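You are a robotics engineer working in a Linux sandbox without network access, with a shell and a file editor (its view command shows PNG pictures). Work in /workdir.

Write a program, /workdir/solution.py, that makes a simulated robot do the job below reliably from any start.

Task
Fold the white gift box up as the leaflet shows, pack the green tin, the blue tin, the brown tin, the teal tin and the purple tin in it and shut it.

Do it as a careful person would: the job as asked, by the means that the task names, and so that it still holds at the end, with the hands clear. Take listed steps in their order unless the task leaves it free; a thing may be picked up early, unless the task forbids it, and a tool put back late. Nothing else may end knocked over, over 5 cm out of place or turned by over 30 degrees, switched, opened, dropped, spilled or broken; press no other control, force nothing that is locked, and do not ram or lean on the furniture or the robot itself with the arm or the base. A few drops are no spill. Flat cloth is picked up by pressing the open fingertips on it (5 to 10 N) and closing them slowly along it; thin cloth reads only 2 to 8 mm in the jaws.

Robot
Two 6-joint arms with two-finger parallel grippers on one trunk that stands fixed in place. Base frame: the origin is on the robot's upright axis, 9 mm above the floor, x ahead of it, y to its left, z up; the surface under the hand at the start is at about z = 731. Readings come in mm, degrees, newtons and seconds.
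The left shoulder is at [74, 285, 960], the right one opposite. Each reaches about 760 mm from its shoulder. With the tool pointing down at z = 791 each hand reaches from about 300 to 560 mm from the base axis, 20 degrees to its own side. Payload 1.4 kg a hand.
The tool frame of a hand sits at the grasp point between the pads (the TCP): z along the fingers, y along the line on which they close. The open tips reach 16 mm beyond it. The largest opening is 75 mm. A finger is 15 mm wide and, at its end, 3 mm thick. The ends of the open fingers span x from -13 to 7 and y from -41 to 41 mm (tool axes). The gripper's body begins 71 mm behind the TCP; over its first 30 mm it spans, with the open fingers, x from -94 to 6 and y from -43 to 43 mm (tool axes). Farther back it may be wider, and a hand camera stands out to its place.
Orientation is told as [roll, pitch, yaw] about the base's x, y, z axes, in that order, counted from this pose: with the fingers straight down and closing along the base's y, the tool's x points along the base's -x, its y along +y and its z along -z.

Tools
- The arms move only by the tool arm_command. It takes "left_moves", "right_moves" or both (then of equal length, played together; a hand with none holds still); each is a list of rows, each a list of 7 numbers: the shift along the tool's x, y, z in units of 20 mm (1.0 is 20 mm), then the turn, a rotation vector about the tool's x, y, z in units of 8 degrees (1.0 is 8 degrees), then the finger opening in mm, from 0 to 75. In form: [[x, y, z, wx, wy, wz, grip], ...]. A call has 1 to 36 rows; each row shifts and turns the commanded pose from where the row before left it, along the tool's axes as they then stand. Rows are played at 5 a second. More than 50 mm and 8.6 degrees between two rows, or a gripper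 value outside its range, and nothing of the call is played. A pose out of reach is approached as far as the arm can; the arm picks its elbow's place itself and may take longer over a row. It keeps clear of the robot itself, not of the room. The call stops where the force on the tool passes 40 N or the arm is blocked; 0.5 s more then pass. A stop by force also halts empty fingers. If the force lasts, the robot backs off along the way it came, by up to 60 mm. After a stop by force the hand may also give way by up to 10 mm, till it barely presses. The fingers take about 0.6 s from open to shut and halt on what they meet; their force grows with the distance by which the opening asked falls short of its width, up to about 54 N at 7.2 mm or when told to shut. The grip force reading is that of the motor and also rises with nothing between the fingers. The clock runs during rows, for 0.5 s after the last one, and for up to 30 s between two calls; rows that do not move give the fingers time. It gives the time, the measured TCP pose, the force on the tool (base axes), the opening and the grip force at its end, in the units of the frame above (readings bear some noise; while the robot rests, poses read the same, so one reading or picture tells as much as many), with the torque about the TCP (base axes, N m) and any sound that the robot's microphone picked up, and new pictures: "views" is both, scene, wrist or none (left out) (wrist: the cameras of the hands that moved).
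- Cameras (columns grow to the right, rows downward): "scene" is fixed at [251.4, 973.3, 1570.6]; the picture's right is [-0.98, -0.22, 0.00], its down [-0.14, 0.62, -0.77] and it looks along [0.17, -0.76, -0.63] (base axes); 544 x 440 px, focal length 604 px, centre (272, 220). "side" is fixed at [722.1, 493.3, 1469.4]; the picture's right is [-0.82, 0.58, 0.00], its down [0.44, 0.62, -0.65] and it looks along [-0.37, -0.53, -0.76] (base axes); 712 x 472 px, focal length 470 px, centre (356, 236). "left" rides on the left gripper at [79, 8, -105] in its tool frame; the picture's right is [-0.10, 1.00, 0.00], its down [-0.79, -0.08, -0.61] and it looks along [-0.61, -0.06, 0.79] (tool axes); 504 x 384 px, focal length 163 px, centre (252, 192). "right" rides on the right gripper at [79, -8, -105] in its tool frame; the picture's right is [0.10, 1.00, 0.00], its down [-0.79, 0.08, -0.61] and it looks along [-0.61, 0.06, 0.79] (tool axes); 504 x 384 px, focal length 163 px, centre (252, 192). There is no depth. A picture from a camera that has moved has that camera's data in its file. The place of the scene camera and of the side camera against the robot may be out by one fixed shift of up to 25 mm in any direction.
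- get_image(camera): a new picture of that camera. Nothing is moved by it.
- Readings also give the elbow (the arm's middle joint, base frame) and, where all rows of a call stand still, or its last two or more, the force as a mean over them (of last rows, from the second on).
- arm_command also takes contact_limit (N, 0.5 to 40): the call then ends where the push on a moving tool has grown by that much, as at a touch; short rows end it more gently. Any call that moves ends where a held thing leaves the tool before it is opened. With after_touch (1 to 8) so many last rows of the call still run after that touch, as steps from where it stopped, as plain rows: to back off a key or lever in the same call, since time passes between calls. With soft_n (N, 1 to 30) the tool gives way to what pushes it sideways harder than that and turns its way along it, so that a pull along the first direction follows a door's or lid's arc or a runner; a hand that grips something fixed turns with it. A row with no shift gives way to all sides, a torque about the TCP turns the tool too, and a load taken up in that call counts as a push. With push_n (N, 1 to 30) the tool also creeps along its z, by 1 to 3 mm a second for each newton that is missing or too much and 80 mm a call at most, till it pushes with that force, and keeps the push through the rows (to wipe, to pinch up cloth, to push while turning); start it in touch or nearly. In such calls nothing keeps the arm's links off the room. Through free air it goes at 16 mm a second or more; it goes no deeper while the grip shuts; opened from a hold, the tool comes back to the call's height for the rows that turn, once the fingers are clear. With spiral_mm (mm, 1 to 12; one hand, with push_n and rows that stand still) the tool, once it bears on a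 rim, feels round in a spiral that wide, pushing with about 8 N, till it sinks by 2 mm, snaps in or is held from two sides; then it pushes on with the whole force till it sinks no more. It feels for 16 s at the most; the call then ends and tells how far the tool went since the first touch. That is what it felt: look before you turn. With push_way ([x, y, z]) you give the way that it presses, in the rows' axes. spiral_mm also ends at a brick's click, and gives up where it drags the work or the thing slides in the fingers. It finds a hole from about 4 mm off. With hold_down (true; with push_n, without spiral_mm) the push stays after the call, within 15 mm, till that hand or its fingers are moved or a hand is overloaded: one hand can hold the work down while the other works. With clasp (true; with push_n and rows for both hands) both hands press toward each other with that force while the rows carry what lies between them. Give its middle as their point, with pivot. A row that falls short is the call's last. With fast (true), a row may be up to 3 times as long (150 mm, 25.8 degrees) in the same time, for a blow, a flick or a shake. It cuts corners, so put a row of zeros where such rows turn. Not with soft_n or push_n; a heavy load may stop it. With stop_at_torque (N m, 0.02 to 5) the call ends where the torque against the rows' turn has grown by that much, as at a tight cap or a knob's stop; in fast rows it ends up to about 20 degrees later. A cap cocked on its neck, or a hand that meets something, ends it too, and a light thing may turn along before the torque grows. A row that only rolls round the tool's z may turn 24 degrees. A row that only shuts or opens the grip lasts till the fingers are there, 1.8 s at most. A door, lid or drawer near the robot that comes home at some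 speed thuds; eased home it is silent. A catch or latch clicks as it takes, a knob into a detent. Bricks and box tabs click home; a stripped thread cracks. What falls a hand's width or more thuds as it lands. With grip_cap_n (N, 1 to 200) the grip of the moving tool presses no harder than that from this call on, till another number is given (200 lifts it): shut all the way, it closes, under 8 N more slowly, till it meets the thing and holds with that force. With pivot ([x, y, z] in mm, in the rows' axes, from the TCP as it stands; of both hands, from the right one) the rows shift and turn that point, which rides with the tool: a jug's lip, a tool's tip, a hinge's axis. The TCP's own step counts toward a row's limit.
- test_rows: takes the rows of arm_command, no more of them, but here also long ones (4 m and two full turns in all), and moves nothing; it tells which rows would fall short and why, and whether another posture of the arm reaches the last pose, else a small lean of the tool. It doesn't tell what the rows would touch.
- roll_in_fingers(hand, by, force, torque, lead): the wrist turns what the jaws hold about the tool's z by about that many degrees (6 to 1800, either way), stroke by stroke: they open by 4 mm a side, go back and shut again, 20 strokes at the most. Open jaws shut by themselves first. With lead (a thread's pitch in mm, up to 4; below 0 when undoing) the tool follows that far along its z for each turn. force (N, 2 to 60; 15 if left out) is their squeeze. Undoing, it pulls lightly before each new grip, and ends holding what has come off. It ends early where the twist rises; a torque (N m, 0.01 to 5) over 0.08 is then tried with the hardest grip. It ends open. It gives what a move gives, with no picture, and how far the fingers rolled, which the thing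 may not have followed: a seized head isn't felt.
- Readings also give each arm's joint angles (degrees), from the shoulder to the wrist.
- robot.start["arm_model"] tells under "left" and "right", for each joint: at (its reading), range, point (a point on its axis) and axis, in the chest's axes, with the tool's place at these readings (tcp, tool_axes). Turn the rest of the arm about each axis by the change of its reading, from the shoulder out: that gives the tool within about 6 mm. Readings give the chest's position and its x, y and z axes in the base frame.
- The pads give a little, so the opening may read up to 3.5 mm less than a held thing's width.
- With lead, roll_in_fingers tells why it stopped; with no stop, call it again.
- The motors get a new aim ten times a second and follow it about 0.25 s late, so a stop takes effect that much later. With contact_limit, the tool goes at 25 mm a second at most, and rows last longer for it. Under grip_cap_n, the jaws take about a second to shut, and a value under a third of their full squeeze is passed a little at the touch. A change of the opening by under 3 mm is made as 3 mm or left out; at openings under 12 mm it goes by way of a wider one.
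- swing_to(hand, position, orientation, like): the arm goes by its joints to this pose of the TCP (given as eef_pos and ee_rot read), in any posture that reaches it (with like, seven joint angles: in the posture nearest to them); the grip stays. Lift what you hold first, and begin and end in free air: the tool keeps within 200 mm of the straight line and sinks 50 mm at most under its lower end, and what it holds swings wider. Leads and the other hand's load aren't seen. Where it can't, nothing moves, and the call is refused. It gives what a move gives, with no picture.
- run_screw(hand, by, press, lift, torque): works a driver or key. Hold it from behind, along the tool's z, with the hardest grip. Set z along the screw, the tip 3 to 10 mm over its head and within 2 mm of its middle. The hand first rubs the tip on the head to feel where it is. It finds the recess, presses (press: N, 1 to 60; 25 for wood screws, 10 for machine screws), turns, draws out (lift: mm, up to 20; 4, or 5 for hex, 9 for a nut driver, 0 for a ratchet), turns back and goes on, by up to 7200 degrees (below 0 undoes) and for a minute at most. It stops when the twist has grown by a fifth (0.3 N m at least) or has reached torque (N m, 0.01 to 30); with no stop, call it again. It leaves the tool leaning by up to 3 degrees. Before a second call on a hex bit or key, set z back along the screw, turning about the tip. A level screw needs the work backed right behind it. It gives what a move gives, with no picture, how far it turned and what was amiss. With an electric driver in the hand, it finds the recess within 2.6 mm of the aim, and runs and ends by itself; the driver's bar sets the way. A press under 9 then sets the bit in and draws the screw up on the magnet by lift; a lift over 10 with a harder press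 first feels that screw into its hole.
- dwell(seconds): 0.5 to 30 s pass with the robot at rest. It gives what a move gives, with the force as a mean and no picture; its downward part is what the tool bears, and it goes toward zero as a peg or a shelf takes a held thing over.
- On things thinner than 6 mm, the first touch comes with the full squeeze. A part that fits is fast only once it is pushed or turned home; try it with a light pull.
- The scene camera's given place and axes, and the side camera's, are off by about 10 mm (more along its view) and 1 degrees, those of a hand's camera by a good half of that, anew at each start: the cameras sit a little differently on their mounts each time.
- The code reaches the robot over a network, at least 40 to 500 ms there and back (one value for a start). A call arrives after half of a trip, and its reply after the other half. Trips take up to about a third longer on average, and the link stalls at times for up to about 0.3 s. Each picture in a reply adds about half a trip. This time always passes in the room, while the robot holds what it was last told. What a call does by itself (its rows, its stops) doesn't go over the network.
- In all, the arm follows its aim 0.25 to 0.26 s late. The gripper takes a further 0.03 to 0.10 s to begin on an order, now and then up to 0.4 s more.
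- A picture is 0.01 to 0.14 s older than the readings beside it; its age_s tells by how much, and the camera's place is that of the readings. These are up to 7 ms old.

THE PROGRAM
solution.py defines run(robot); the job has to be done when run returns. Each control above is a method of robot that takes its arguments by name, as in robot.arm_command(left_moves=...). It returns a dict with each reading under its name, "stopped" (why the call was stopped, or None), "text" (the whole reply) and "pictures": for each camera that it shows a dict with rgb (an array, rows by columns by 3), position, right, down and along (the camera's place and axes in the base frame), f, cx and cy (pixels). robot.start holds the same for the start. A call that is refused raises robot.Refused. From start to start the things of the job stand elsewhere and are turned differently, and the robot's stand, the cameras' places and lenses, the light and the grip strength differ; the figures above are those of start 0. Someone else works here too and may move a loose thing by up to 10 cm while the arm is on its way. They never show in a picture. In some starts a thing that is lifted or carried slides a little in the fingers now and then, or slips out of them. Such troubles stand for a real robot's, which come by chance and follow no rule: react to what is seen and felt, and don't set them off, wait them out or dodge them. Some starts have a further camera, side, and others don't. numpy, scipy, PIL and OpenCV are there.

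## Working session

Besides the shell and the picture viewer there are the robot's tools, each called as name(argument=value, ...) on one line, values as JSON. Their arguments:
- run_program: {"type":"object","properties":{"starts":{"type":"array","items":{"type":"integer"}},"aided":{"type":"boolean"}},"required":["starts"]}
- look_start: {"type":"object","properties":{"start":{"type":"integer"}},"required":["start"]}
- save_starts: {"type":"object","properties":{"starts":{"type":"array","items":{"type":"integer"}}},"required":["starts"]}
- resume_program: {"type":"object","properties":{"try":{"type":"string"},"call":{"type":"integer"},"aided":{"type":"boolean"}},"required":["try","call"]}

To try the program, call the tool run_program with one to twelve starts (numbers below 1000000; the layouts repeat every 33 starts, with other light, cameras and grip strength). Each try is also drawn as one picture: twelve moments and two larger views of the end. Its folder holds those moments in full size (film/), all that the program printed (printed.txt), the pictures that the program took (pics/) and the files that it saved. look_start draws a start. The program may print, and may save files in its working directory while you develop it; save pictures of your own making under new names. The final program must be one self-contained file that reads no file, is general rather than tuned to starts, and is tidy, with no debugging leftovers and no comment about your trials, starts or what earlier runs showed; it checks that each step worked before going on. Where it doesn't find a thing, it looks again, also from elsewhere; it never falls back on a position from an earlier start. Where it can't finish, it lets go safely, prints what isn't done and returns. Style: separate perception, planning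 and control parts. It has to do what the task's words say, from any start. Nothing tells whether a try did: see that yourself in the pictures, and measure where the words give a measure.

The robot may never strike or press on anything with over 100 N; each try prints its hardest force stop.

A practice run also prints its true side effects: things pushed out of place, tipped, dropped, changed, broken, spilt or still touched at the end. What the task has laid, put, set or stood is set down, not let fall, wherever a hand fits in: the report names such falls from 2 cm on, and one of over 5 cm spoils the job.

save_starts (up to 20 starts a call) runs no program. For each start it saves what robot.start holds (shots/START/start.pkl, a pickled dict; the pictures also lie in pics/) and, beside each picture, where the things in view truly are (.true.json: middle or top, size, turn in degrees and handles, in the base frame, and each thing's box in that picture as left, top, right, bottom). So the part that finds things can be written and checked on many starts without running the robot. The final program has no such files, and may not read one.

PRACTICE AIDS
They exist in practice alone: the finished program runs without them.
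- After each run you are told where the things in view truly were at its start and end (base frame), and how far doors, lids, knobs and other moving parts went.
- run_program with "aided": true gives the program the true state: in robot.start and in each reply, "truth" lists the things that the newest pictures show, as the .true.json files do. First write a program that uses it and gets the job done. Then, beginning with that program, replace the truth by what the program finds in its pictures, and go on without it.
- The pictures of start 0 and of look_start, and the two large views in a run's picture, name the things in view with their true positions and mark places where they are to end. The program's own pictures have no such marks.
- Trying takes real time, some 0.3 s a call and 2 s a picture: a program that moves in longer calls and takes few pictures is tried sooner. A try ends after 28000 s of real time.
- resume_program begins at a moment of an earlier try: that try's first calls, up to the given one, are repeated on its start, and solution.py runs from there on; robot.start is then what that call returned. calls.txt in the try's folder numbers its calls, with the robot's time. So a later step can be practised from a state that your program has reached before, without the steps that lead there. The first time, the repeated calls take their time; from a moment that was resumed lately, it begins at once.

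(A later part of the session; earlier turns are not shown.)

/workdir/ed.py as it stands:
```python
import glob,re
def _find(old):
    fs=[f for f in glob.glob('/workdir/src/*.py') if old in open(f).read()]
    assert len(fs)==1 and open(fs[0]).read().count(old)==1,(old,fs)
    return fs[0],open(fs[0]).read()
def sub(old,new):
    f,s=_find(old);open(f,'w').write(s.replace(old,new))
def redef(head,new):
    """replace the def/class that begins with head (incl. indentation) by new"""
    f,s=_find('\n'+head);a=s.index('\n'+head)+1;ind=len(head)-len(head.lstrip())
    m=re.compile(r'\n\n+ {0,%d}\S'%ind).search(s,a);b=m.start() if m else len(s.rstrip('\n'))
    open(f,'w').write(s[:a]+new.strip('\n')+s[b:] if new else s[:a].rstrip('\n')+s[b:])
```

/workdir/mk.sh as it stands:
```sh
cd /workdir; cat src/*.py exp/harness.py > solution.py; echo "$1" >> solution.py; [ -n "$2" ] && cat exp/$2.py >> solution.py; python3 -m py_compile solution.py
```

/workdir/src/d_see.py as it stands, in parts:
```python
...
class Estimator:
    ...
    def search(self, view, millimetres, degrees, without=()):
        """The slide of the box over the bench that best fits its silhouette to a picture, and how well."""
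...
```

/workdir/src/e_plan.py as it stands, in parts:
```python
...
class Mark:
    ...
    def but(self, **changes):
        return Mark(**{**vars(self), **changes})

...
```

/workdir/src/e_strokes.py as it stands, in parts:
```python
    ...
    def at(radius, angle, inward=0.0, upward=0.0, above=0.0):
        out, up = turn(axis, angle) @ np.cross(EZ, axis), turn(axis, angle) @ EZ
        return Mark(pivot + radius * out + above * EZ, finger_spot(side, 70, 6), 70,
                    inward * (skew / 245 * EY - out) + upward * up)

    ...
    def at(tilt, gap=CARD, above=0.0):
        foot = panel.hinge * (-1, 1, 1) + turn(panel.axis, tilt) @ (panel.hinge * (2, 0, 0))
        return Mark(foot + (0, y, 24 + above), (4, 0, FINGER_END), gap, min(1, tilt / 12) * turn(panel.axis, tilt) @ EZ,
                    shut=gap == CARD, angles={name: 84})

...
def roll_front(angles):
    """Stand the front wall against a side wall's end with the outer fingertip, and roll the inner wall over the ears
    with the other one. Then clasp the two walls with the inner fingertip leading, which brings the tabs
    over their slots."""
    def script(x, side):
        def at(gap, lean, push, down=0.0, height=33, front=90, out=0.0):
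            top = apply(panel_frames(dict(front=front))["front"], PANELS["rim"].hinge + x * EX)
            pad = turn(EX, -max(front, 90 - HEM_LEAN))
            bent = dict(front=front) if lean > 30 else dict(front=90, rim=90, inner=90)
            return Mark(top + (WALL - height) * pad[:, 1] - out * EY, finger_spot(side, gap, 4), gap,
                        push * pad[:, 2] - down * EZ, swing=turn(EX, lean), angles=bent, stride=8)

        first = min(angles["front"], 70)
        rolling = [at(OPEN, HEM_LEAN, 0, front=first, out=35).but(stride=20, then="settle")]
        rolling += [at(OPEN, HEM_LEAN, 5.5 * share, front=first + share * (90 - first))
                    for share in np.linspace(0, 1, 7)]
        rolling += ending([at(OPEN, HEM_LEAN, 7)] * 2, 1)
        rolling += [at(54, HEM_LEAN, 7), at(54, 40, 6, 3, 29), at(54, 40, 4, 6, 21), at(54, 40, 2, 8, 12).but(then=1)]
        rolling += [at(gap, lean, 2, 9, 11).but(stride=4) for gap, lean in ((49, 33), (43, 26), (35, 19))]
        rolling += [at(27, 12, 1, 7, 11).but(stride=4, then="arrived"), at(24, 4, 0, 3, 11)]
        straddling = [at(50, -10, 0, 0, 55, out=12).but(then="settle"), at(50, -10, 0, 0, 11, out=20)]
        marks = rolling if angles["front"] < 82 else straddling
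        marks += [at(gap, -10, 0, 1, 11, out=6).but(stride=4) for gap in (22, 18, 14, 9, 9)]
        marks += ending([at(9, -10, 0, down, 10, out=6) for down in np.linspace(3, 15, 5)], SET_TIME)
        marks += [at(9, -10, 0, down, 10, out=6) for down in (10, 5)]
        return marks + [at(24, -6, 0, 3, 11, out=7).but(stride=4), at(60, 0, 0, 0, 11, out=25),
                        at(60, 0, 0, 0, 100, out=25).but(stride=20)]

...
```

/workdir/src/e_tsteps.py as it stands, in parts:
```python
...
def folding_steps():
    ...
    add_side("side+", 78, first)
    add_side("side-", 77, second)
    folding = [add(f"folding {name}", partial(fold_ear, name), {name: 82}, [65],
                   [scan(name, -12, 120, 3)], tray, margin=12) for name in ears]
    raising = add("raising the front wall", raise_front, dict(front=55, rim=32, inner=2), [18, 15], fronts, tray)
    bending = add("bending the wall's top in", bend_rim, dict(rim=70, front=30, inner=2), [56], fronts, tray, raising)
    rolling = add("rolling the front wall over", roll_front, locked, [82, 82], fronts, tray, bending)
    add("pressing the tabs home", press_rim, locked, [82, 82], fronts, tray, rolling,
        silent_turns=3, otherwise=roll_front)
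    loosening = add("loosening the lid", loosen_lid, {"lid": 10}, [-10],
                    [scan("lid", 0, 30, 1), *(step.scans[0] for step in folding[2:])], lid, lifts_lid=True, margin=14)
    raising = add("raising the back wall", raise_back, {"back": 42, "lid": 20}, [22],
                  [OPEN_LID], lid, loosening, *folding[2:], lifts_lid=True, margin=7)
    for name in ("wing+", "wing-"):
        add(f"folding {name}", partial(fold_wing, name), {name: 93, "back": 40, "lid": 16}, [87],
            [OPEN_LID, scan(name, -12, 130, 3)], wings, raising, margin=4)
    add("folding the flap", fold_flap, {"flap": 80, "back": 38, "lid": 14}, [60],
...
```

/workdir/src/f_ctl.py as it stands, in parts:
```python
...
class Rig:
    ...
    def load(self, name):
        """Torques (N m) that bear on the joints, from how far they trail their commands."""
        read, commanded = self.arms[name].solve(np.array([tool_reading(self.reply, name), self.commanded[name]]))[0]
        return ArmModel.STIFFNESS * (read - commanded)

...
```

```bash
cd /workdir && cat src/e_plan.py src/c_box.py
```

```text
# ---------------------------------------------------------------------------
# Planning
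# ---------------------------------------------------------------------------

class Trouble(Exception):
    """A step can't be carried out."""


class OutOfReach(Trouble):
    """There is no room or reach for a step as things stand."""


class Aim:
    """Where a tool truly is to be, its opening, and the force (N) and torque (N m) that its fingertips exert."""

    def __init__(self, tool, gap, force=(0, 0, 0), torque=(0, 0, 0), shut=False, stride=30):
        self.tool, self.gap, self.force, self.torque = tool, gap, vec(*force), vec(*torque)
        self.shut, self.stride = shut, stride

    def opening(self):
        return 0.0 if self.shut else np.clip(self.gap, 0, OPEN)

    def toward(self, other, share):
        return Aim(blend(self.tool, other.tool, share), self.gap + share * (other.gap - self.gap),
                   self.force + share * (other.force - self.force), self.torque + share * (other.torque - self.torque),
                   other.shut, other.stride)

    def placed(self, frame):
        return Aim(frame @ self.tool, self.gap, frame[:3, :3] @ self.force, frame[:3, :3] @ self.torque,
                   self.shut, self.stride)


class Mark:
    """One moment of a stroke, in box axes: a spot of the hand lies on a point, the hand is swung
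    from the attitude that the planner picks for the stroke, and some creases have new angles.
    `carry` is how far the box has been moved by then, `stride` the longest step on the way there, and `support`
    the share of its force that a helping hand keeps. `then` is what follows: so many seconds of rest, a correction
    ("settle", "feel"), a check ("gripped", "arrived", "sunk", "borne") or the helper's leaving ("alone")."""

    SHUT_TIPS = np.array([(x, side * y, z) for side in (1, -1)
                          for x, y, z in ((5.7, 2, FINGER_END), (-8, 2, FINGER_END), (6.5, 4.5, 0), (-20, 4.5, 0))])

    def __init__(self, point, spot, gap, force=(0, 0, 0), **more):
        self.point, self.spot, self.gap, self.force = vec(*point), vec(*spot), gap, vec(*force)
        self.swing, self.carry, self.torque, self.angles = np.eye(3), np.eye(4), np.zeros(3), {}
        self.shut, self.against, self.stride, self.then, self.support = False, None, 30, None, 1.0
        vars(self).update(more)

    def but(self, **changes):
        return Mark(**{**vars(self), **changes})

    def tools(self, attitudes):
        tools = np.zeros(attitudes.shape[:-2] + (4, 4))
        tools[..., :3, :3] = self.swing @ attitudes
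        tools[..., :3, 3] = self.point - tools[..., :3, :3] @ self.spot
        tools[..., 3, 3] = 1
        if self.against is not None:
            bulge = (self.against @ tools[..., :3, :3] @ (self.SHUT_TIPS - self.spot).T).max(-1)
            tools[..., :3, 3] -= bulge[..., None] * self.against
        return self.carry @ tools

    def aim(self, attitude):
        return Aim(self.tools(attitude), self.gap, self.force, self.torque, self.shut, self.stride)


def ending(marks, then):
    return marks[:-1] + [marks[-1].but(then=then)]


class Option:
    """One way to make a stroke: its marks, the attitudes to choose from (with what each costs),
    and the panels that the fingers may come close to. It begins at least at the height `hover`,
    and its key marks are the ones checked for room."""

    def __init__(self, marks, attitudes, touching=tuple(PANELS), cost=0.0, hover=75, **details):
        self.hover = marks[0].but(point=np.maximum(marks[0].point, (-1e4, -1e4, hover)), stride=30, then=None)
        self.marks, self.touching, self.details = marks, touching, {"away": None, "bends": {}, **details}
        self.attitudes, self.costs = attitudes[0], attitudes[1] + cost
        marks = [self.hover] + marks
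        traits = np.array([np.r_[apply(mark.carry, mark.point) - mark.spot, 4 * mark.force, mark.gap / 2,
                                 130 * (mark.carry[:3, :3] @ mark.swing).ravel()] for mark in marks])
        self.keys = [marks[index] for index in corners_of(traits, 14)]


def corners_of(line, tolerance):
    """Indices of the points that a polyline needs to keep its shape."""
    if len(line) < 3:
        return list(range(len(line)))
    chord, offsets = line[-1] - line[0], line - line[0]
    strays = np.linalg.norm(offsets - np.clip(offsets @ chord / (chord @ chord + 1e-9), 0, 1)[:, None] * chord, axis=1)
    split = strays.argmax() if strays.max() > tolerance else len(line) // 2
    if strays.max() <= tolerance and np.linalg.norm(chord[:3]) < 80:
        return [0, len(line) - 1]
    return corners_of(line[:split + 1], tolerance)[:-1] + [split + k for k in corners_of(line[split:], tolerance)]


def attitudes(facings, pitches, rolls=(0,), cost=lambda facing, pitch, roll: (pitch / 80) ** 2 + (roll / 60) ** 2):
    grid = [(facing, pitch, roll) for facing in facings for pitch in pitches for roll in rolls]
    turns = Rotation.from_euler("ZXY", [(facing, roll, -pitch) for facing, pitch, roll in grid], degrees=True)
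    return turns.as_matrix() @ np.diag([-1.0, 1, -1]), np.array([cost(*angles) for angles in grid])


def block_distance(points, low, high):
    return np.linalg.norm(np.maximum(0, np.maximum(low - points, points - high)), axis=-1)


def sphere_gaps(centres, radii, others):
    """Least gap between each set of spheres and the other spheres (x, y, z, radius)."""
    if not len(others):
        return np.full(centres.shape[:-2], 1e3)
    squares = (centres ** 2).sum(-1)[..., None] - 2 * centres @ others[:, :3].T + (others[:, :3] ** 2).sum(1)
    return (np.sqrt(np.maximum(squares, 0)) - radii[:, None] - others[:, 3]).min((-1, -2))


class Planner:
    """Picks hand attitudes and ways that stay in reach and clear of the robot, the room and the box."""

    TRUNK = [CHEST, (vec(-80, -25, 0), vec(-15, 25, 1500)),
             (vec(0, 245, 850), vec(120, 355, 1005)), (vec(0, -355, 850), vec(120, -245, 1005))]
    ARMS_APART, MOST_GIVE = 12, 21
    TRAVEL_ROOM = {"reach": 8, "box": 26, "bench": 26, "trunk": 6, "tins": 22, "things": 16, "other arm": 10}

    def __init__(self, scene, without=(), box=None, angles=None):
        self.estimator, self.arms, self.bench = scene.estimator, scene.estimator.arms, scene.bench
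        self.tins, self.setbacks = tin_spheres(scene.tins(without)), scene.setbacks
        self.box = self.estimator.box() if box is None else box
        self.angles = self.estimator.angles() if angles is None else angles

    def commands(self, hand, tools, mark=None):
        """The poses that have to be commanded, which are what the robot checks against itself."""
        arm, joints = self.arms[hand], self.estimator.readings_for(hand, tools)
        if mark:
            joints = joints + arm.give(joints, self.box[:3, :3] @ mark.force, self.box[:3, :3] @ mark.torque)
        return arm.chain(joints)[0]

    def spheres(self, hand, commands, tools):
        """The room that an arm takes up, where it is commanded to be and where it is."""
        (commanded, actual), radii = self.arms[hand].hull(np.array([commands, tools]), OPEN)
        centres = np.concatenate([commanded, actual], -2)
        return np.concatenate([centres, np.r_[radii, radii - 8][:, None] + 0 * centres[..., :1]], -1)

    def clearances(self, hand, tools, gap, mark=None, touching=(), others=()):
        """How far (mm) tool poses stay from each kind of hindrance."""
        arm, commands = self.arms[hand], self.commands(hand, tools, mark)
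        centres, radii = arm.hull(tools, gap)
        depth = arm.hand_hull(gap)[:, 2]
        count, bulky = len(depth), depth < (-35 if touching else 50)
        frames, to_box = panel_frames({**self.angles, **(mark.angles if mark else {})}), np.full(len(tools), 1e3)
        for name, panel in PANELS.items():
            local = apply(inverse(self.box @ (mark.carry if mark else np.eye(4)) @ frames[name]), centres)
            gaps = block_distance(local, panel.outline.min(0), panel.outline.max(0)) - np.minimum(radii, 42) - CARD / 2
            if name in touching:
                gaps[:, np.flatnonzero(~bulky)] = 1e3
            to_box = np.minimum(to_box, gaps.min(1))
        checked = arm.hull(commands, OPEN)[0]
        own = (np.linalg.norm(checked[:, :count, None] - checked[:, None, -4:], axis=-1)
               - radii[:count, None] - radii[-4:])
        trunk = [(block_distance(checked, *block) - radii)[:, :count + 3].min(1) for block in self.TRUNK]
        pressing = mark is not None and mark.force[2] < 0 and mark.point[2] < 10
        (joints, margins), readings = arm.solve(np.array([tools, commands])), self.estimator.readings_for(hand, tools)
        return {"edge": self.bench.inset(tools[:, :3] @ (*(mark.spot if mark else TIPS), 1)) - 5 + 1e3 * (not pressing),
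                "reach": np.minimum(margins.min(0) - 2, 4 * (self.MOST_GIVE - np.abs(joints[1] - readings).max(-1))),
                "box": to_box,
                "bench": (centres[..., 2] - radii)[:, np.flatnonzero(bulky)].min(1) - self.box[2, 3] - 2,
                "trunk": np.min(trunk + [own.min((1, 2))], 0) - 12,
                "tins": sphere_gaps(centres[:, :count], radii[:count], self.tins) - 2,
                "things": (self.bench.room(centres) - np.minimum(radii, 42)).min(1) - 2,
                "other arm": sphere_gaps(checked, radii, others) - self.ARMS_APART}

    @staticmethod
    def strain(clearances):
        """A cost that grows as clearances shrink, and steeply where they are used up."""
        scales = {"edge": 5, "reach": 6, "box": 4, "bench": 4, "trunk": 10, "tins": 6, "things": 8, "other arm": 14}
        return sum(np.exp(-np.maximum(gap, 0) / scales[kind]) + np.maximum(-gap, 0) for kind, gap in clearances.items())

    def misgivings(self, hand, tools):
        """A cost for strokes that begin much like one that has gone wrong."""
        return sum(1.5 * np.exp(-(((tools - tool)[:, :3] / (0.5, 0.5, 0.5, 60)) ** 2).sum((1, 2)))
                   for name, tool in self.setbacks if name == hand)

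    def rank(self, options, hands=HANDS, others=None, keep=40):
        """The best choices of option, hand and attitude, cheapest first."""
        choices = []
        for option, hand in product(options, hands):
            tools = np.array([self.box @ mark.tools(option.attitudes) for mark in option.keys])
            alive, least = np.flatnonzero(self.arms[hand].solve(tools)[1].min(0) > 2), {}
            for mark, at_mark in zip(option.keys, tools):
                if len(alive):
                    here = self.clearances(hand, at_mark[alive], mark.gap, mark, option.touching,
                                           (others or {}).get(hand, ()))
                    fair = np.min(list(here.values()), 0) > -6
                    least = {kind: np.minimum(gap, least.get(kind, gap))[fair] for kind, gap in here.items()}
                    alive = alive[fair]
            if len(alive):
                total = option.costs[alive] + self.strain(least) + self.misgivings(hand, tools[0, alive])
                choices += [SimpleNamespace(hand=hand, attitude=option.attitudes[alive[k]], cost=total[k],
                                            hover=option.hover, marks=option.marks, keys=option.keys,
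                                            tools=tools[:, alive[k]],
                                            least={kind: gap[k] for kind, gap in least.items()},  # DEV
                                            **option.details) for k in np.argsort(total)[:keep]]
        return sorted(choices, key=lambda choice: choice.cost)

    def best(self, options, hands=HANDS, others=None):
        choices = self.rank(options, hands, others, keep=1)
        if not choices:
            raise OutOfReach("no hand can get there")
        return choices[0]

    def best_alone(self, options):
        choice = self.best(options)
        return choice, None, choice.cost

    def best_pair(self, options, helpers, mismatch=lambda choice, helper: 0.0):
        """The cheapest pair of a stroke and a helping pose of the other hand that keep clear of each other;
        gives the two and their cost."""
        choices, helping, best = self.rank(options, keep=6), self.rank(helpers), (None, None, 14)
        for hand, other in (HANDS, HANDS[::-1]):
            mates = [helper for helper in helping if helper.hand == other][:400]
            if not mates:
                continue
            tools = np.array([mate.tools[-1] for mate in mates])
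            hulls = self.spheres(other, self.commands(other, tools, mates[0].marks[-1]), tools)
            for choice in [choice for choice in choices if choice.hand == hand][:40]:
                total = choice.cost + np.array([mate.cost + mismatch(choice, mate) for mate in mates])
                alive, gaps = np.arange(len(mates)), np.full(len(mates), 1e3)
                for tool, mark in zip(choice.tools[::-1], choice.keys[::-1]):
                    alive = alive[(total + self.strain({"other arm": gaps}))[alive] < best[2] - 0.03]
                    if len(alive):
                        spheres = np.column_stack(self.arms[hand].hull(self.commands(hand, tool, mark), OPEN))
                        gaps[alive] = np.minimum(gaps[alive], sphere_gaps(hulls[alive, :, :3], hulls[0, :, 3], spheres)
                                                 - self.ARMS_APART)
                total += self.strain({"other arm": gaps})
                if len(alive) and total[alive].min() < best[2]:
                    index = alive[total[alive].argmin()]
                    choice.least["other arm"] = gaps[index]  # DEV
                    best = (choice, mates[index], total[index])
        if best[0] is None:
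            raise OutOfReach("the two hands can't get there together")
        return best

    def way(self, hand, start, goal, gap, others):
        """Tool poses along a clear way between two poses, straight in joint space between a few corners."""
        arm, random = self.arms[hand], np.random.default_rng(0)
        first, last = arm.solve(start)[0], arm.solve(goal)[0]

        def rate(corners):
            corners = [first, *corners, last]
            joints = np.vstack([np.linspace(a, b, int(np.abs((b - a) * (1, 1, 1, 0.6, 0.5, 0.3)).max() / 1.5) + 2)[1:]
                                for a, b in zip(corners, corners[1:])])
            tools = arm.chain(joints)[0]
            gone = np.cumsum(np.linalg.norm(np.diff(np.vstack([first, joints]), axis=0), axis=1))
            share = np.minimum(1, np.minimum(gone, gone[-1] - gone) / 14)
            gaps = self.clearances(hand, tools, gap, others=others)
            nearer_end = (gone > gone[-1] / 2).astype(int)
            short = sum(np.maximum(0, room - (1 - share) * np.maximum(0, room + 2 - ends[kind][nearer_end])
                                   - gaps[kind])
                        for kind, room in self.TRAVEL_ROOM.items())
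            return short.max() + 0.1 * short.mean() + gone[-1] / 60, short.max(), corners[1:-1], tools

        def raised(tool, height):
            return np.clip(arm.solve(pose(None, (0, 0, height)) @ tool)[0], *inside)

        def tightened(rated):
            for shares in ((0.5, 0.5), (0.7, 1), (1, 0.7)) * (3 if rated[2] else 0):
                shorter = rate([end + share * (corner - end)
                                for end, share, corner in zip((first, last), shares, rated[2])])
                rated = shorter if shorter[1] < max(rated[1] + 0.2, 2) else rated
            return rated

        ends = self.clearances(hand, np.array([start, goal]), gap, others=others)
        if min(gaps[1] for gaps in ends.values()) < -12:
            raise Trouble(f"the {hand} hand has no room")
        inside = arm.limits[:, 0] + 6, arm.limits[:, 1] - 6
        best = rate([])
        if best[1] > 1:
            top = max(start[2, 3], goal[2, 3])
            best = min([best] + [rate([raised(start, level - start[2, 3]), raised(goal, level - goal[2, 3])])
                                 for level in top + vec(0, 30, 70, 130)], key=lambda rated: rated[0])
        for attempt in range(400):
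            if best[1] < 2 + attempt / 50:
                return tightened(best)[3]
            corners = best[2] or [first + (last - first) * share for share in (0.3, 0.7)]
            size = random.choice([3, 8, 20]) * vec(1, 1, 1, 1.3, 1.3, 2)
            shared = random.normal(size=6) * size
            best = min(best, rate([np.clip(corner + shared * random.integers(2) + 0.5 * random.normal(size=6) * size,
                                           *inside) for corner in corners]), key=lambda rated: rated[0])
        raise Trouble(f"the {hand} hand has no clear way")

# ---------------------------------------------------------------------------
# Box model.  Box axes: origin on the bench under the middle of the floor,
# y from the front wall toward the lid, z up.
# ---------------------------------------------------------------------------

CARD = 3.0
HALF_WIDTH, HALF_DEPTH, WALL = 91.5, 96.5, 43.0
EAR_HINGE, LID_HINGE, FLAP_HINGE, WING_HINGE = 93.3, 139.5, 322.7, 87.7


class Panel:
    """A stiff piece of the blank. Its outline runs anticlockwise as it lies flat;
    the last edge (last corner to first) is the crease that joins it to its parent."""

    def __init__(self, parent, outline, free_edges):
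        self.parent = parent
        self.outline = np.array([(x, y, CARD / 2) for x, y in outline])
        self.free_edges = free_edges
        self.hinge = (self.outline[0] + self.outline[-1]) / 2
        self.axis = unit(self.outline[0] - self.outline[-1])

    def mirrored(self, parent):
        last = len(self.outline) - 2
        return Panel(parent, [(-x, y) for x, y, _ in self.outline[::-1]], [last - i for i in self.free_edges])


def both_halves(half):
    return half + [(-x, y) for x, y in half[::-1]]


def cut_blank():
    side = Panel("floor", [(91.5, -93.3), (135, -93.3), (135, 93.3), (91.5, 93.3)], [1])
    front_ear = Panel("side+", [(95.2, -93.3), (95.2, -149.3), (123, -149.3), (133.4, -129.5), (133.4, -93.3)],
                      [0, 1, 2, 3])
    back_ear = Panel("side+", [(133.4, 93.3), (133.4, 124), (123.3, 144), (95.2, 144), (95.2, 93.3)], [0, 1, 2, 3])
    wing = Panel("lid", [(87.7, 145), (102, 152.5), (113, 165), (123.3, 184), (123.3, 304), (87.7, 319)],
                 [0, 1, 2, 3, 4])
    return {
        "floor": Panel(None, both_halves([(91.5, -96.5), (91.5, 96.5)]), []),
        "side+": side, "side-": side.mirrored("floor"),
        "front ear+": front_ear, "front ear-": front_ear.mirrored("side-"),
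        "back ear+": back_ear, "back ear-": back_ear.mirrored("side-"),
        "front": Panel("floor", both_halves([(-93.3, -96.5), (-93.3, -139.5)]), [0, 2]),
        "rim": Panel("front", both_halves([(-89.5, -139.5), (-89.5, -146.3)]), [0, 2]),
        "inner": Panel("rim", both_halves([(-89.5, -146.3), (-87.3, -187), (-68, -187), (-66, -190.3), (-35, -190.3),
                                           (-33, -187)]), [0, 1, 3, 5, 7, 9, 10]),
        "back": Panel("floor", both_halves([(91.5, 96.5), (91.5, 139.5)]), [0, 2]),
        "lid": Panel("back", both_halves([(87.7, 139.5), (87.7, 322.7)]), []),
        "wing+": wing, "wing-": wing.mirrored("lid"),
        "flap": Panel("lid", both_halves([(83, 322.7), (71, 358)]), [0, 1, 2]),
    }


PANELS = cut_blank()
CREASES = [name for name in PANELS if name != "floor"]
LID_OUTLINE = np.vstack([PANELS[name].outline for name in ("wing+", "wing-", "flap")])
SLOTS = [(-69, -32, -92.2, -87.8), (32, 69, -92.2, -87.8)]


def panel_frames(angles):
    """Where each panel of the flat blank has gone, given the crease angles."""
    frames = {"floor": np.eye(4)}
    for name in CREASES:
        panel = PANELS[name]
        frames[name] = frames[panel.parent] @ about(panel.hinge, panel.axis, angles.get(name, 0.0))
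    return frames
```

```bash
cd /workdir && python3 sm.py 126_start302 9 15 | fold -w 220; sed -n '/^11 roll/,/^13 /p' runs/126_start302/printed.txt | cut -c1-260; cat exp/harness.py | head -150
```

```text
== 126_start302  9#293 (front38 rim1 inner1) (front52 rim32/26 inner2/10) | 10 11 12#479 (s+88) () () | 13 14 15#630 G[404 28 42] (wing+95) | 
11 rolling the front wall over #428
    l[-94 60](-90,30,1) #431 
   !! 460 ['stopped in row 6 (right hand): the held thing left the tool; the commanded pose is now the measured one']
     miss [-0.6 -0.6 10. ]
    r[-50 -164](-0,-0,0) #444 
  check #479 box[392 50 734 -3] err[4 1 -3 0] side+=88/79 side-=87/89 front ear+=82/90 front ear-=80/90 front=90/90 rim=81/70 inner=100/108
12 pressing the tabs home #479
     miss [ 1.6 -1.4 -2. ]
    r[-50 -92](90,-0,0) #482 
  check #499 box[392 49 735 -3] err[4 0 -2 0] side+=88/88 side-=87/88 front ear+=82/90 front ear-=81/90 front=90/90 rim=81/71 inner=99/106
    l[-92 60](-90,30,1) #502 
    r[-50 -108](-0,-0,0) #517 
  check #542 box[393 50 735 -3] err[4 -0 -2 0] side+=89/88 side-=87/89 front ear+=81/90 front ear-=80/90 front=90/90 rim=81/70 inner=99/108
     miss [-0.8  2.5 -3. ]
    l[-50 -92](-90,-0,0) #545 
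  check #566 box[393 50 735 -3] err[4 -0 -2 0] side+=89/88 side-=86/88 front ear+=82/90 front ear-=81/90 front=90/90 rim=81/71 inner=99/106
13 loosening the lid #566


import time,pickle,traceback,copy
NOSIDE=0;RESUME=None;UNTIL=99;AID=False;STEPS=0;CHECKS=999
np.set_printoptions(suppress=True,precision=1,linewidth=200)
TN={'left side':'side-','right side':'side+','left front ear':'front ear-','right front ear':'front ear+','left back ear':'back ear-','right back ear':'back ear+','front wall':'front','wall top':'rim','inner wall':'inner','back wall':'back','lid':'lid','left lid wing':'wing-','right lid wing':'wing+','lid flap':'flap'}
def f0(v): return '['+' '.join(f'{x:.0f}' for x in v)+']'
def fpr(c):
    e=Rotation.from_matrix(c.marks[-1].swing@c.attitude@np.diag([-1.,1,-1])).as_euler('ZXY',degrees=True)
    return f'{c.hand[0]}{f0(c.marks[0].point[:2])}({e[0]:.0f},{-e[2]:.0f},{e[1]:.0f})'+''.join(f' {k}={v:.0f}' for k,v in c.least.items() if v<1)
class Spy:
    def __init__(s,robot):
        s.r=robot;s.start=dict(robot.start);s.start['pictures']={k:v for k,v in s.start['pictures'].items() if not(NOSIDE and k=='side')};s.Refused=robot.Refused;s.n=0;s.calls=[];s.ang={};s.tins=[];s.place=None;s.take(robot.start)
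    def take(s,r):
        if r.get('truth'): s.tins=[t['centre'] for t in r['truth'] if t['name']=='tin']
        for t in r.get('truth',[]):
            if t['name']=='white gift box': s.place=vec(*t['centre'][:2],t['foot_top_z'][0],t['yaw']);s.tilt=t['tilt']
            elif 'now' in t and t['name'][15:] in TN: s.ang[TN[t['name'][15:]]]=t['now']
    def __getattr__(s,k):
        def f(**kw):
            if k=='test_rows':
                r=s.r.test_rows(**kw);s.n+=1;s.tr=r['text'];'heard' in s.tr and print('   !! test_rows',s.n,s.tr[-80:]);return r
            r=getattr(s.r,k)(**kw);s.n+=1;s.take(r);s.calls.append((s.n,k,kw,{a:b for a,b in r.items() if a!='pictures'}))
            extra=[l for l in r['text'].split('\n') if not l.startswith(('stops so','left_','right_','time_s','chest','left joints allow','right joints allow','taken','head pan')) and 'so far' not in l]
            if extra: print('   !!',s.n,[e.replace('hand out of reach, approached as far as the arm can','OOR')[:110] for e in extra])
            return r
        return f
class Stop(Exception): pass
def pack_view(v): return dict(name=v.name,png=cv2.imencode('.png',v.rgb)[1],pic={k:x for k,x in v.picture.items() if k!='rgb'},joints=v.joints,gaps=v.gaps,**v.dev)
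_vi=View.__init__
def _vinit(s,name,picture,*a): _vi(s,name,picture,*a);s.picture=picture
View.__init__=_vinit
def pick_ck(st):
    cks=[pickle.load(open('/workdir/runs/%s/%s.ck'%r,'rb')) for r in (RESUME if isinstance(RESUME,list) else [RESUME])]
    return min(cks,key=lambda c:abs(c['rig']['reply']['time_s']-st['time_s'])/20+sum(np.abs(np.subtract(c['rig']['reply'][k],st[k])).sum() for k in ('left_eef_pos','right_eef_pos')))
CH=36;_send=Rig._send
def _chunked(s,orders):
    for i in range(0,len(orders),CH):
        rest=_send(s,orders[i:i+CH])
        if CH<36:
            h=TRACED[0];E=s.estimator;B=E.box();sp=s.robot
            T=inverse(B)@s.tool(h);ch={k:v for k,v in sp.ang.items() if abs(v-SHOWN.get(k,0))>.6};SHOWN.update(ch)
            print('      ',sp.n,*[apply(T,finger_spot(d,s.gap(h),6)).round(1) for d in (-1,1)],'F'+f0(-s.force(h)@B[:3,:3]),*[f'{k}={v:.0f}' for k,v in ch.items()])
        if rest: return rest+orders[i+CH:]
    return []
Rig._send=_chunked
BOTH=0;FS='';FINE=0;TRACED=[0];SHOWN={}
class DevJob(Job):
    def __init__(s,robot):
        s.spy=Spy(robot);s.ck=ck=RESUME and pick_ck(robot.start);s.shots=[];s.checks=[]
        if ck: s.spy.start=ck['start'];vars(s.spy).update(ck['spy'])
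        super().__init__(s.spy);E=s.estimator;view=s.rig.view;s.at=ck['at'] if ck else -1
        def spied(camera):
            v=view(camera);v.dev=dict(n=s.spy.n,ang=dict(s.spy.ang),place=s.spy.place,tins=s.spy.tins,state=E.state.copy(),cov=E.covariance.astype('f4'),loose=dict(s.scene.loose),packed=dict(s.scene.packed),doing=s.doing,k=len(s.shots));s.shots.append(pack_view(v));return v
        s.rig.view=spied
        if ck:
            E.state,E.covariance=ck['E'];vars(s.rig).update(ck['rig']);s.rig.aim={h:Aim(**a) for h,a in ck['aim'].items()}
            B=s.scene.bench=Bench.__new__(Bench);B.frame=ck['frame'];B.distances=ck['dist'].astype('f4');s.scene.loose,s.scene.packed=ck['tins'];vars(s).update(ck.get('job',{}))
    def save(s,at):
        if at>UNTIL or STEPS and at>=s.at+STEPS: raise Stop
        E=s.estimator;B=s.scene.bench
        pickle.dump(dict(at=at,start=dict(s.spy.start),spy={k:getattr(s.spy,k) for k in ('n','ang','place','tins')},E=(E.state,E.covariance),aim={h:vars(a) for h,a in s.rig.aim.items()},
            rig={k:v for k,v in vars(s.rig).items() if k not in ('robot','arms','estimator','aim','view')},frame=B.frame,dist=np.minimum(B.distances,255).round().astype('u1'),tins=(s.scene.loose,s.scene.packed),job={k:getattr(s,k) for k in ('locked',) if hasattr(s,k)}),open(f'{at}.ck','wb'))
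    def report(s,tag,names=()):
        E=s.estimator;a=E.angles();t=s.spy.ang
        print(f'  {tag} #{s.spy.n} box{f0(E.part("place"))}'+(f' err{f0(E.part("place")-s.spy.place)}' if s.spy.place is not None else ''),*[f'{k}={a[k]:.0f}/{t.get(k,np.nan):.0f}' for k in a if k in names or abs(a[k]-t.get(k,a[k]))>7])
    def tins(s):
        T=np.array(s.spy.tins).reshape(-1,3);print('  tins',*[f'{c[:2]}{f0(p[:2])}'+(f'e{np.linalg.norm((T-p)[:,:2],axis=1).min():.0f}' if len(T) else '') for c,p in s.scene.loose.items()])
    def survey(s):
        if not s.ck: super().survey();s.report('survey');s.tins()
    def fold(s,step,*a):
        if s.deep: return super().fold(step,*a)
        at=s.steps.index(step);at+=at==len(s.steps)-1
        if at>=s.at: s.save(at);print(f'{at} {step.label} #{s.spy.n}');s.deep=1;super().fold(step);s.deep=0
    deep=0
    def pack(s):
        at=len(s.steps)-1
        if at>=s.at: s.save(at);print(f'{at} pack #{s.spy.n}');s.tins();super().pack()
    def check(s,scans):
        step=next((t for t in s.steps if t.scans is scans and t.label==s.doing),s.steps[-1]);r=super().check(scans);s.report('check',step.leaves)
        for k,v in s.spy.ang.items():
            if AID and abs(s.estimator.angles()[k]-v)>(4 if k in step.leaves else 12): s.estimator.expect_angle(k,v,3)
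        s.checks.append(1)
        if len(s.checks)>=CHECKS: raise Stop
        return r
    def follow(s,c,*a,**k):
        global CH
        n=s.spy.n;FEEL.clear();TRACED[0]=c.hand;CH=FINE if FINE and ('helper' in k or BOTH) and re.search(FS,s.doing) else 36
        try: super().follow(c,*a,**k)
        finally: CH=36;print('   ',fpr(c),f'#{n}',f0(c.goal) if hasattr(c,'goal') else '',*FEEL)
    def move_tin(s,c,plan):
        super().move_tin(c,plan);T=np.array(s.spy.tins).reshape(-1,3);p=s.scene.tin_places()[c]
        print('    ',c,'packed'*(c in s.scene.packed),f0(apply(inverse(s.estimator.box()),p)),f'e{np.linalg.norm((T-p)[:,:2],axis=1).min():.0f}' if len(T) else '')
    def make_room(s,step):
        b=s.estimator.box();super().make_room(step)
        if not np.allclose(b,s.estimator.box()): s.report('moved')
_ex=Scene.examine_tin
def _examine(s,v,c):
    r=_ex(s,v,c)
    if not r or c in s.on_edge: print('     POSTURE',c,r,f0(apply(inverse(s.estimator.box()),s.tin_places()[c])),c in s.on_edge and f'az{azimuth(s.on_edge[c]):.0f} w{np.linalg.norm(s.on_edge[c]):.3f}')
    return r
Scene.examine_tin=_examine
_fe=Estimator.feel
def _feel(s,*a):
    m=_fe(s,*a);FEEL.append(f'{m:.1f}');return m
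FEEL=[];Estimator.feel=_feel
_bp=better_place
def better_place(*a):
    r=_bp(*a);print('  goal',f0([*r[0][:2,3],azimuth(r[0][:3,0])]),r[1]);return r
_run=run
def run(robot):
    global Job
    jobs=[];t=time.time();c=time.process_time()
    def Job(r): jobs.append(DevJob(r));return jobs[0]
    try: _run(robot)
    except Stop: pass
    except Exception: print(traceback.format_exc()[-900:])
    j=jobs[0];import resource;print(f'END {time.time()-t:.0f}s {resource.getrusage(0).ru_maxrss//1024}M cpu {time.process_time()-c:.0f}s calls {j.spy.n} views {len(j.shots)}',vars(j.spy).get('tr','')[:50])
    pickle.dump(j.spy.calls,open('calls.pkl','wb'));pickle.dump((dict(j.spy.start),j.shots),open('views.pkl','wb'));print(' '*3100+'.')
```

```bash
cd /workdir && cat > hem.py <<'E'
import pickle,sys,glob,numpy as np
def hem(run,a=0,b=10**9,only=True):
    calls=pickle.load(open(run+'/calls.pkl','rb'));out=[]
    for n,k,kw,r in calls:
        if not a<=n<=b: continue
        t={x['name'][15:]:x['now'] for x in r.get('truth',[]) if 'now' in x}
        if 'left_finger_gap' not in r: continue
        out.append((n,k,t.get('front wall'),t.get('wall top'),t.get('inner wall'),r['left_finger_gap'],r['right_finger_gap'],r['left_grip_force'],r['right_grip_force'],r['text'].count('click'),r['stopped']))
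    return out
if __name__=='__main__':
    for x in hem('runs/'+sys.argv[1],int(sys.argv[2]),int(sys.argv[3])): print(*[str(v)[:30] for v in x])
E
python3 hem.py 126_start302 455 540; ls runs | tail -50 | tr '\n' ' '
```

```text
455 dwell 90.6 59.8 8.4 2.0 75.0 56.3 2.1 0 None
457 arm_command 82.7 88.7 17.3 2.0 54.6 55.8 2.0 0 None
458 dwell 82.7 88.9 17.3 2.0 54.5 56.6 0.5 0 None
460 arm_command 87.2 87.4 55.7 2.0 34.1 56.4 2.8 0 stopped in row 6 (right hand):
462 arm_command 88.5 94.4 63.0 2.0 25.5 56.3 1.6 0 None
464 arm_command 90.6 69.3 110.8 2.1 11.3 56.2 25.1 0 None
465 dwell 90.6 70.1 110.0 2.1 11.3 56.3 25.3 0 None
467 arm_command 89.7 69.8 108.3 2.1 59.9 56.1 0.0 0 None
469 arm_command 89.7 69.8 108.3 2.1 59.9 56.0 0.0 0 None
471 arm_command 89.7 69.9 108.0 2.1 75.0 55.9 0.1 0 None
473 arm_command None 70.1 107.6 17.9 75.0 0.1 0.1 0 None
475 arm_command None None None 74.8 75.0 0.0 0.1 0 None
481 arm_command 89.6 70.1 107.6 74.8 0.0 0.1 41.9 0 None
484 arm_command 89.6 70.1 107.6 74.8 0.0 0.1 41.9 0 None
486 arm_command 89.6 70.1 107.6 74.8 0.0 0.1 42.0 0 None
488 arm_command 89.6 70.4 107.3 74.8 0.0 0.0 41.8 0 None
490 arm_command 89.6 70.9 106.5 74.8 0.0 0.1 41.9 0 None
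491 dwell 89.5 71.0 106.2 74.8 0.0 0.0 42.0 0 None
493 arm_command 89.5 70.7 106.3 74.8 0.0 0.0 41.8 0 None
495 arm_command None None None 74.8 74.9 0.1 0.0 0 None
501 arm_command 89.5 70.7 106.3 44.9 74.9 0.0 0.1 0 None
504 arm_command 89.5 70.7 106.3 44.9 74.9 0.0 0.1 0 None
506 arm_command 89.5 70.7 106.3 44.9 74.9 0.1 0.1 0 None
508 arm_command 89.5 70.7 106.3 44.9 74.9 0.0 0.1 0 None
510 arm_command 89.5 70.7 106.3 44.9 74.9 0.0 0.0 0 None
512 arm_command 89.5 70.2 106.6 2.1 74.9 56.3 0.0 0 None
514 arm_command 89.5 70.2 106.6 2.0 74.9 56.0 0.0 0 None
516 arm_command 89.5 70.2 106.4 2.0 49.9 55.7 0.1 0 None
519 arm_command 89.5 70.2 106.2 2.0 49.9 56.4 0.1 0 None
521 arm_command 89.5 70.2 106.2 2.0 49.9 55.8 0.0 0 None
523 arm_command 89.5 70.2 106.2 2.0 49.9 56.2 0.0 0 None
525 arm_command 89.5 70.2 106.1 2.0 49.9 55.7 0.0 0 None
527 arm_command 90.6 69.7 110.4 2.1 11.7 56.1 33.7 0 None
528 dwell 90.6 70.4 109.7 2.1 11.7 55.7 33.8 0 None
530 arm_command 89.7 69.9 108.1 2.1 59.7 55.3 0.2 0 None
532 arm_command 89.7 69.9 108.0 2.1 59.7 56.2 0.1 0 None
534 arm_command 89.7 69.9 107.7 2.0 74.6 55.8 0.1 0 None
536 arm_command None 70.1 107.5 18.3 74.6 0.0 0.1 0 None
538 arm_command None None None 75.0 74.6 0.0 0.0 0 None
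113_start145 114_start145 115_start201 115_start202 115_start204 115_start209 115_start214 115_start216 115_start219 115_start223 115_start226 115_start229 116_start229 117_start223 118_start219 119_start219 120_start232 120_start235 120_start238 120_start241 120_start244 120_start247 120_start250 120_start253 120_start257 120_start260 121_start267 121_start270 121_start272 121_start273 121_start275 121_start279 121_start282 121_start285 121_start292 121_start295 122_start272 123_start272 124_start272 126_start267 126_start302 126_start309 126_start311 126_start317 126_start320 126_start321 126_start322 126_start324 126_start327 127_start302 
```

```bash
cd /workdir && cat > hem2.py <<'E'
import glob,re,sys
from hem import hem
for run in sorted(sum([glob.glob(f'runs/{p}_start*') for p in sys.argv[1:]],[])):
    t=open(run+'/printed.txt').read()
    a=re.search(r'^11 .*#(\d+)',t,re.M);b=re.search(r'^13 .*#(\d+)',t,re.M)
    if not(a and b): continue
    try: H=hem(run,int(a[1]),int(b[1]))
    except Exception as e: print(run,e);continue
    s=''
    for i,x in enumerate(H):
        g=[(x[5+j],x[7+j]) for j in (0,1) if 7<x[5+j]<16]
        if x[1]=='dwell' and g and x[2]:
            p,n=H[i-1],H[i+1];q=H[i-2]
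            s+=f' | pre {q[2]} {q[3]} {q[4]} clasp {x[2]} {x[3]} {x[4]} sum {x[2]+x[3]+x[4]:.1f} gap {g[0][0]} F{g[0][1]:.0f} c{p[9]}{x[9]}{n[9]} -> {n[2]} {n[3]} {n[4]}'
    print(run[5:],sum(x[9] for x in H),s)
E
python3 hem2.py 112 115 121 126
```

```text
112_start165 2  | pre 88.5 97.1 60.5 clasp 90.6 78.7 101.8 sum 271.1 gap 11.6 F23 c002 -> 89.4 82.5 96.5
112_start170 2  | pre 88.5 94.3 63.8 clasp 90.6 72.5 107.7 sum 270.8 gap 11.7 F28 c002 -> 89.4 80.8 98.1
112_start172 2  | pre 88.4 96.4 59.2 clasp 90.6 76.9 103.5 sum 271.0 gap 11.6 F24 c002 -> 89.4 80.7 98.3
112_start173 2  | pre 88.4 97.1 58.1 clasp 90.6 75.4 105.0 sum 271.0 gap 10.8 F28 c002 -> 89.4 81.2 97.7
112_start174 2  | pre 88.4 93.9 61.5 clasp 90.6 70.7 109.4 sum 270.7 gap 11.2 F25 c000 -> 89.7 69.8 108.3 | pre 89.5 70.2 106.4 clasp 90.6 72.8 107.4 sum 270.8 gap 11.8 F22 c002 -> 89.4 80.6 98.3
112_start177 2  | pre 88.5 96.9 60.4 clasp 90.6 78.4 102.1 sum 271.1 gap 11.2 F23 c002 -> 89.4 80.7 98.3
112_start180 2  | pre 88.4 91.0 65.6 clasp 90.6 79.4 101.1 sum 271.1 gap 10.9 F18 c200 -> 89.4 79.5 99.4
112_start184 2  | pre 88.3 90.0 66.9 clasp 90.6 70.4 109.7 sum 270.7 gap 11.8 F31 c000 -> 89.7 69.8 108.2 | pre 89.6 70.1 106.9 clasp 90.6 70.7 109.4 sum 270.7 gap 11.8 F30 c002 -> 89.4 80.6 98.3
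112_start189 2  | pre 88.3 90.4 65.1 clasp 90.6 79.3 101.2 sum 271.1 gap 11.4 F22 c020 -> 89.4 79.7 99.2
112_start194 2  | pre 88.4 92.9 64.4 clasp 90.6 73.0 107.2 sum 270.8 gap 11.5 F23 c002 -> 89.4 80.6 98.3
115_start201 2  | pre 88.4 93.6 62.0 clasp 90.6 79.3 101.2 sum 271.1 gap 11.6 F19 c020 -> 89.4 79.5 99.4
115_start202 2  | pre 88.5 96.8 58.2 clasp 90.6 75.7 104.7 sum 271.0 gap 11.5 F21 c002 -> 89.4 80.6 98.3
115_start204 2  | pre 88.2 88.9 66.9 clasp 90.6 78.2 102.2 sum 271.0 gap 11.5 F21 c002 -> 89.4 80.9 98.0
115_start209 2  | pre 88.5 97.7 58.3 clasp 90.6 75.9 104.5 sum 271.0 gap 10.9 F24 c002 -> 89.4 80.8 98.1
115_start214 2  | pre 88.5 96.7 60.0 clasp 90.6 71.2 108.9 sum 270.7 gap 11.0 F23 c002 -> 89.4 80.6 98.3
115_start216 2  | pre 88.5 94.0 64.0 clasp 90.6 79.3 101.2 sum 271.1 gap 10.9 F18 c020 -> 89.4 80.0 98.9
115_start219 2  | pre 88.4 93.9 62.2 clasp 90.6 73.9 106.4 sum 270.9 gap 11.2 F24 c002 -> 89.4 80.8 98.1
115_start223 2  | pre 88.6 97.8 59.4 clasp 90.6 80.0 100.5 sum 271.1 gap 10.6 F22 c200 -> 89.4 80.5 98.4
115_start226 2  | pre 88.1 90.2 63.0 clasp 90.6 79.4 101.1 sum 271.1 gap 11.2 F19 c200 -> 89.4 79.9 99.0
115_start229 2  | pre 88.5 96.7 61.1 clasp 90.6 72.6 107.7 sum 270.9 gap 10.6 F23 c002 -> 89.4 82.0 97.0
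121_start270 2  | pre 88.3 95.6 57.5 clasp 90.6 73.3 106.9 sum 270.8 gap 11.3 F22 c002 -> 89.4 82.2 96.8
121_start272 2  | pre 88.5 97.9 59.4 clasp 90.6 73.7 106.6 sum 270.9 gap 10.9 F23 c002 -> 89.4 82.0 97.0
121_start273 2  | pre 88.5 93.1 65.1 clasp 90.6 76.1 104.3 sum 271.0 gap 10.7 F24 c002 -> 89.4 81.4 97.5
121_start275 2  | pre 88.4 97.8 55.7 clasp 90.6 74.2 106.1 sum 270.9 gap 10.7 F22 c002 -> 89.4 81.6 97.4
121_start279 2  | pre 88.4 91.0 66.1 clasp 90.6 73.9 106.4 sum 270.9 gap 11.3 F23 c002 -> 89.4 80.5 98.4
121_start282 2  | pre 88.5 97.0 58.6 clasp 90.6 75.1 105.2 sum 270.9 gap 11.7 F21 c002 -> 89.4 80.9 98.0
121_start285 2  | pre 88.1 86.7 69.2 clasp 90.6 79.3 101.2 sum 271.1 gap 11.3 F18 c020 -> 89.4 79.3 99.5
121_start292 2  | pre 88.5 96.0 60.8 clasp 90.6 71.3 108.8 sum 270.7 gap 11.2 F25 c002 -> 89.4 80.6 98.3
121_start295 2  | pre 88.5 94.4 63.2 clasp 90.6 75.3 105.0 sum 270.9 gap 11.3 F29 c002 -> 89.4 80.8 98.1
126_start267 2  | pre 88.3 93.1 61.8 clasp 90.6 80.0 100.5 sum 271.1 gap 10.4 F19 c200 -> 89.4 80.3 98.6
126_start302 0  | pre 88.5 94.4 63.0 clasp 90.6 70.1 110.0 sum 270.7 gap 11.3 F25 c000 -> 89.7 69.8 108.3 | pre 89.5 70.2 106.1 clasp 90.6 70.4 109.7 sum 270.7 gap 11.7 F34 c000 -> 89.7 69.9 108.1
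126_start309 2  | pre 88.3 93.5 61.2 clasp 90.6 70.1 110.0 sum 270.7 gap 10.6 F28 c002 -> 89.4 80.6 98.3
126_start311 2  | pre 88.3 90.7 65.7 clasp 90.6 77.5 103.0 sum 271.1 gap 11.2 F18 c002 -> 89.4 80.6 98.4
126_start317 2  | pre 88.4 93.8 62.2 clasp 90.6 79.3 101.2 sum 271.1 gap 11.9 F19 c020 -> 89.4 80.2 98.7
126_start320 2  | pre 88.5 96.6 61.0 clasp 90.6 72.9 107.3 sum 270.8 gap 10.8 F23 c000 -> 89.5 76.2 102.6
126_start321 2  | pre 88.4 92.4 64.3 clasp 90.6 74.8 105.5 sum 270.9 gap 11.4 F20 c002 -> 89.4 81.2 97.7
126_start322 2  | pre 88.4 95.4 59.6 clasp 90.6 74.4 105.9 sum 270.9 gap 11.2 F24 c002 -> 89.4 81.0 97.9
126_start324 2  | pre 88.3 90.1 67.2 clasp 90.6 71.5 108.7 sum 270.8 gap 11.0 F26 c002 -> 89.4 81.2 97.8
126_start327 2  | pre 88.3 94.3 60.2 clasp 90.6 72.7 107.5 sum 270.8 gap 10.6 F28 c002 -> 89.4 81.6 97.3
```

```bash
cd /workdir && python3 - <<'E'
exec(open('/workdir/ed.py').read())
sub('''        marks += [at(9, -10, 0, down, 10, out=6) for down in (10, 5)]
''','''        marks += [at(9, -10, 0, 10, 10, out=6)] + [at(gap, -10, 0, 6, 10, out=6).but(then=2) for gap in (12.4, 15.6)]
''')
sub('''which brings the tabs
    over their slots."""''','''which brings the tabs
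    over their slots, and ease the clasp so that they sink in."""''')
sub('silent_turns=3','silent_turns=6')
E
./mk.sh "RESUME=[('126_start302',11),('126_start302',12),('112_start174',11),('112_start184',11),('126_start320',11)];UNTIL=12"
sed -n '/^18 pack/,$p' runs/126_start317/printed.txt | cut -c1-330 | head -60; grep -n "CHEST" src/*.py | head
```

```text
18 pack #767
  tins gr[402 -295]e8 pu[501 -241]e8 te[602 -352]e12 br[292 -241]e6 bl[213 -250]e4
    r[-119 -266](45,-0,0) #770 [-46 -44 3]
     brown packed [-46 -44 3] e4
    r[-16 -331](-45,-0,0) #796 [-46 48 3]
     green packed [-44 49 3] e8
    r[87 -276](75,30,0) #822 [0 2 3]
     purple packed [1 3 3] e6
    r[-200 -273](125,-15,0) #842 [46 -44 3]
packing the blue tin: right hand would fall short: row 3 (row 3: the arm would meet the robot's body; short by 6.0 mm and 0.0 degrees; no clear posture reaches the last pose from here; it does with the tool turned by [-12.0, 10.0, 0.0] degrees about the base axes)
    r[183 -388](-10,30,0) #856 [46 -44 3]
     teal packed [43 -43 3] e10
    r[-177 -308](28,-12,0) #882 [-219 -233 -0]
packing the blue tin: the blue tin isn't where it should be
packing the blue tin: the blue tin isn't where it should be
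packing the blue tin: the blue tin isn't where it should be
packing the blue tin: the blue tin isn't where it should be
packing the blue tin: the blue tin isn't where it should be
packing the blue tin: the blue tin isn't where it should be
packing the blue tin: the blue tin isn't where it should be
packing the blue tin: the blue tin isn't where it should be
packing the blue tin: the blue tin isn't where it should be
packing the blue tin: the blue tin isn't where it should be
packing the blue tin: the blue tin isn't where it should be
packing the blue tin: the blue tin isn't where it should be
packing the blue tin: the blue tin isn't where it should be
packing the blue tin: right hand would fall short: row 26 (row 26: the arm would meet the robot's body; short by 3.0 mm and 0.0 degrees; no clear posture reaches the last pose from here; it does with the tool turned by [2.0, 15.0, 0.0] degrees about the base axes)
packing the blue tin: the blue tin isn't where it should be
packing the blue tin: the blue tin isn't where it should be
packing the blue tin: the blue tin isn't where it should be
packing the blue tin: the blue tin isn't where it should be
packing the blue tin: the blue tin isn't where it should be
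packing the blue tin: the blue tin isn't where it should be
packing the blue tin: the blue tin isn't where it should be
packing the blue tin: the blue tin isn't where it should be
packing the blue tin: the blue tin isn't where it should be
packing the blue tin: the blue tin isn't where it should be
packing the blue tin: the blue tin isn't where it should be
Not done from packing the blue tin on: it can't be got into the box
END 2065s 483M cpu 297s calls 1111 views 291 every row is in reach
                                                                                                                                                                                                                                                                                                                                          
src/b_arm.py:9:CHEST = vec((-160, -450, 800), (160, 450, 850))
src/d_see.py:302:        faces = (CHEST + vec([-8], [8]) - inverse(to_camera)[:3, 3])[:, None, None] / (rays @ to_camera[:3, :3] + 1e-9)
src/d_seeb.py:109:        taken = ndimage.binary_opening(~clear & (local[..., 0] > 10) & (points[..., 0] > CHEST[1, 0] + 30),
src/e_plan.py:120:    TRUNK = [CHEST, (vec(-80, -25, 0), vec(-15, 25, 1500)),
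src/e_tsteps.py:81:    if step.lifts_lid and apply(planner.box, LID_OUTLINE)[:, 0].min() < CHEST[1, 0] + 5:
src/e_tsteps.py:113:        ahead = placed(places, LID_OUTLINE)[..., 0].min(1) - CHEST[1, 0]
src/e_tsteps.py:132:        room = np.minimum(bench.room(points), block_distance(points, *CHEST) - 10).min(1)
```

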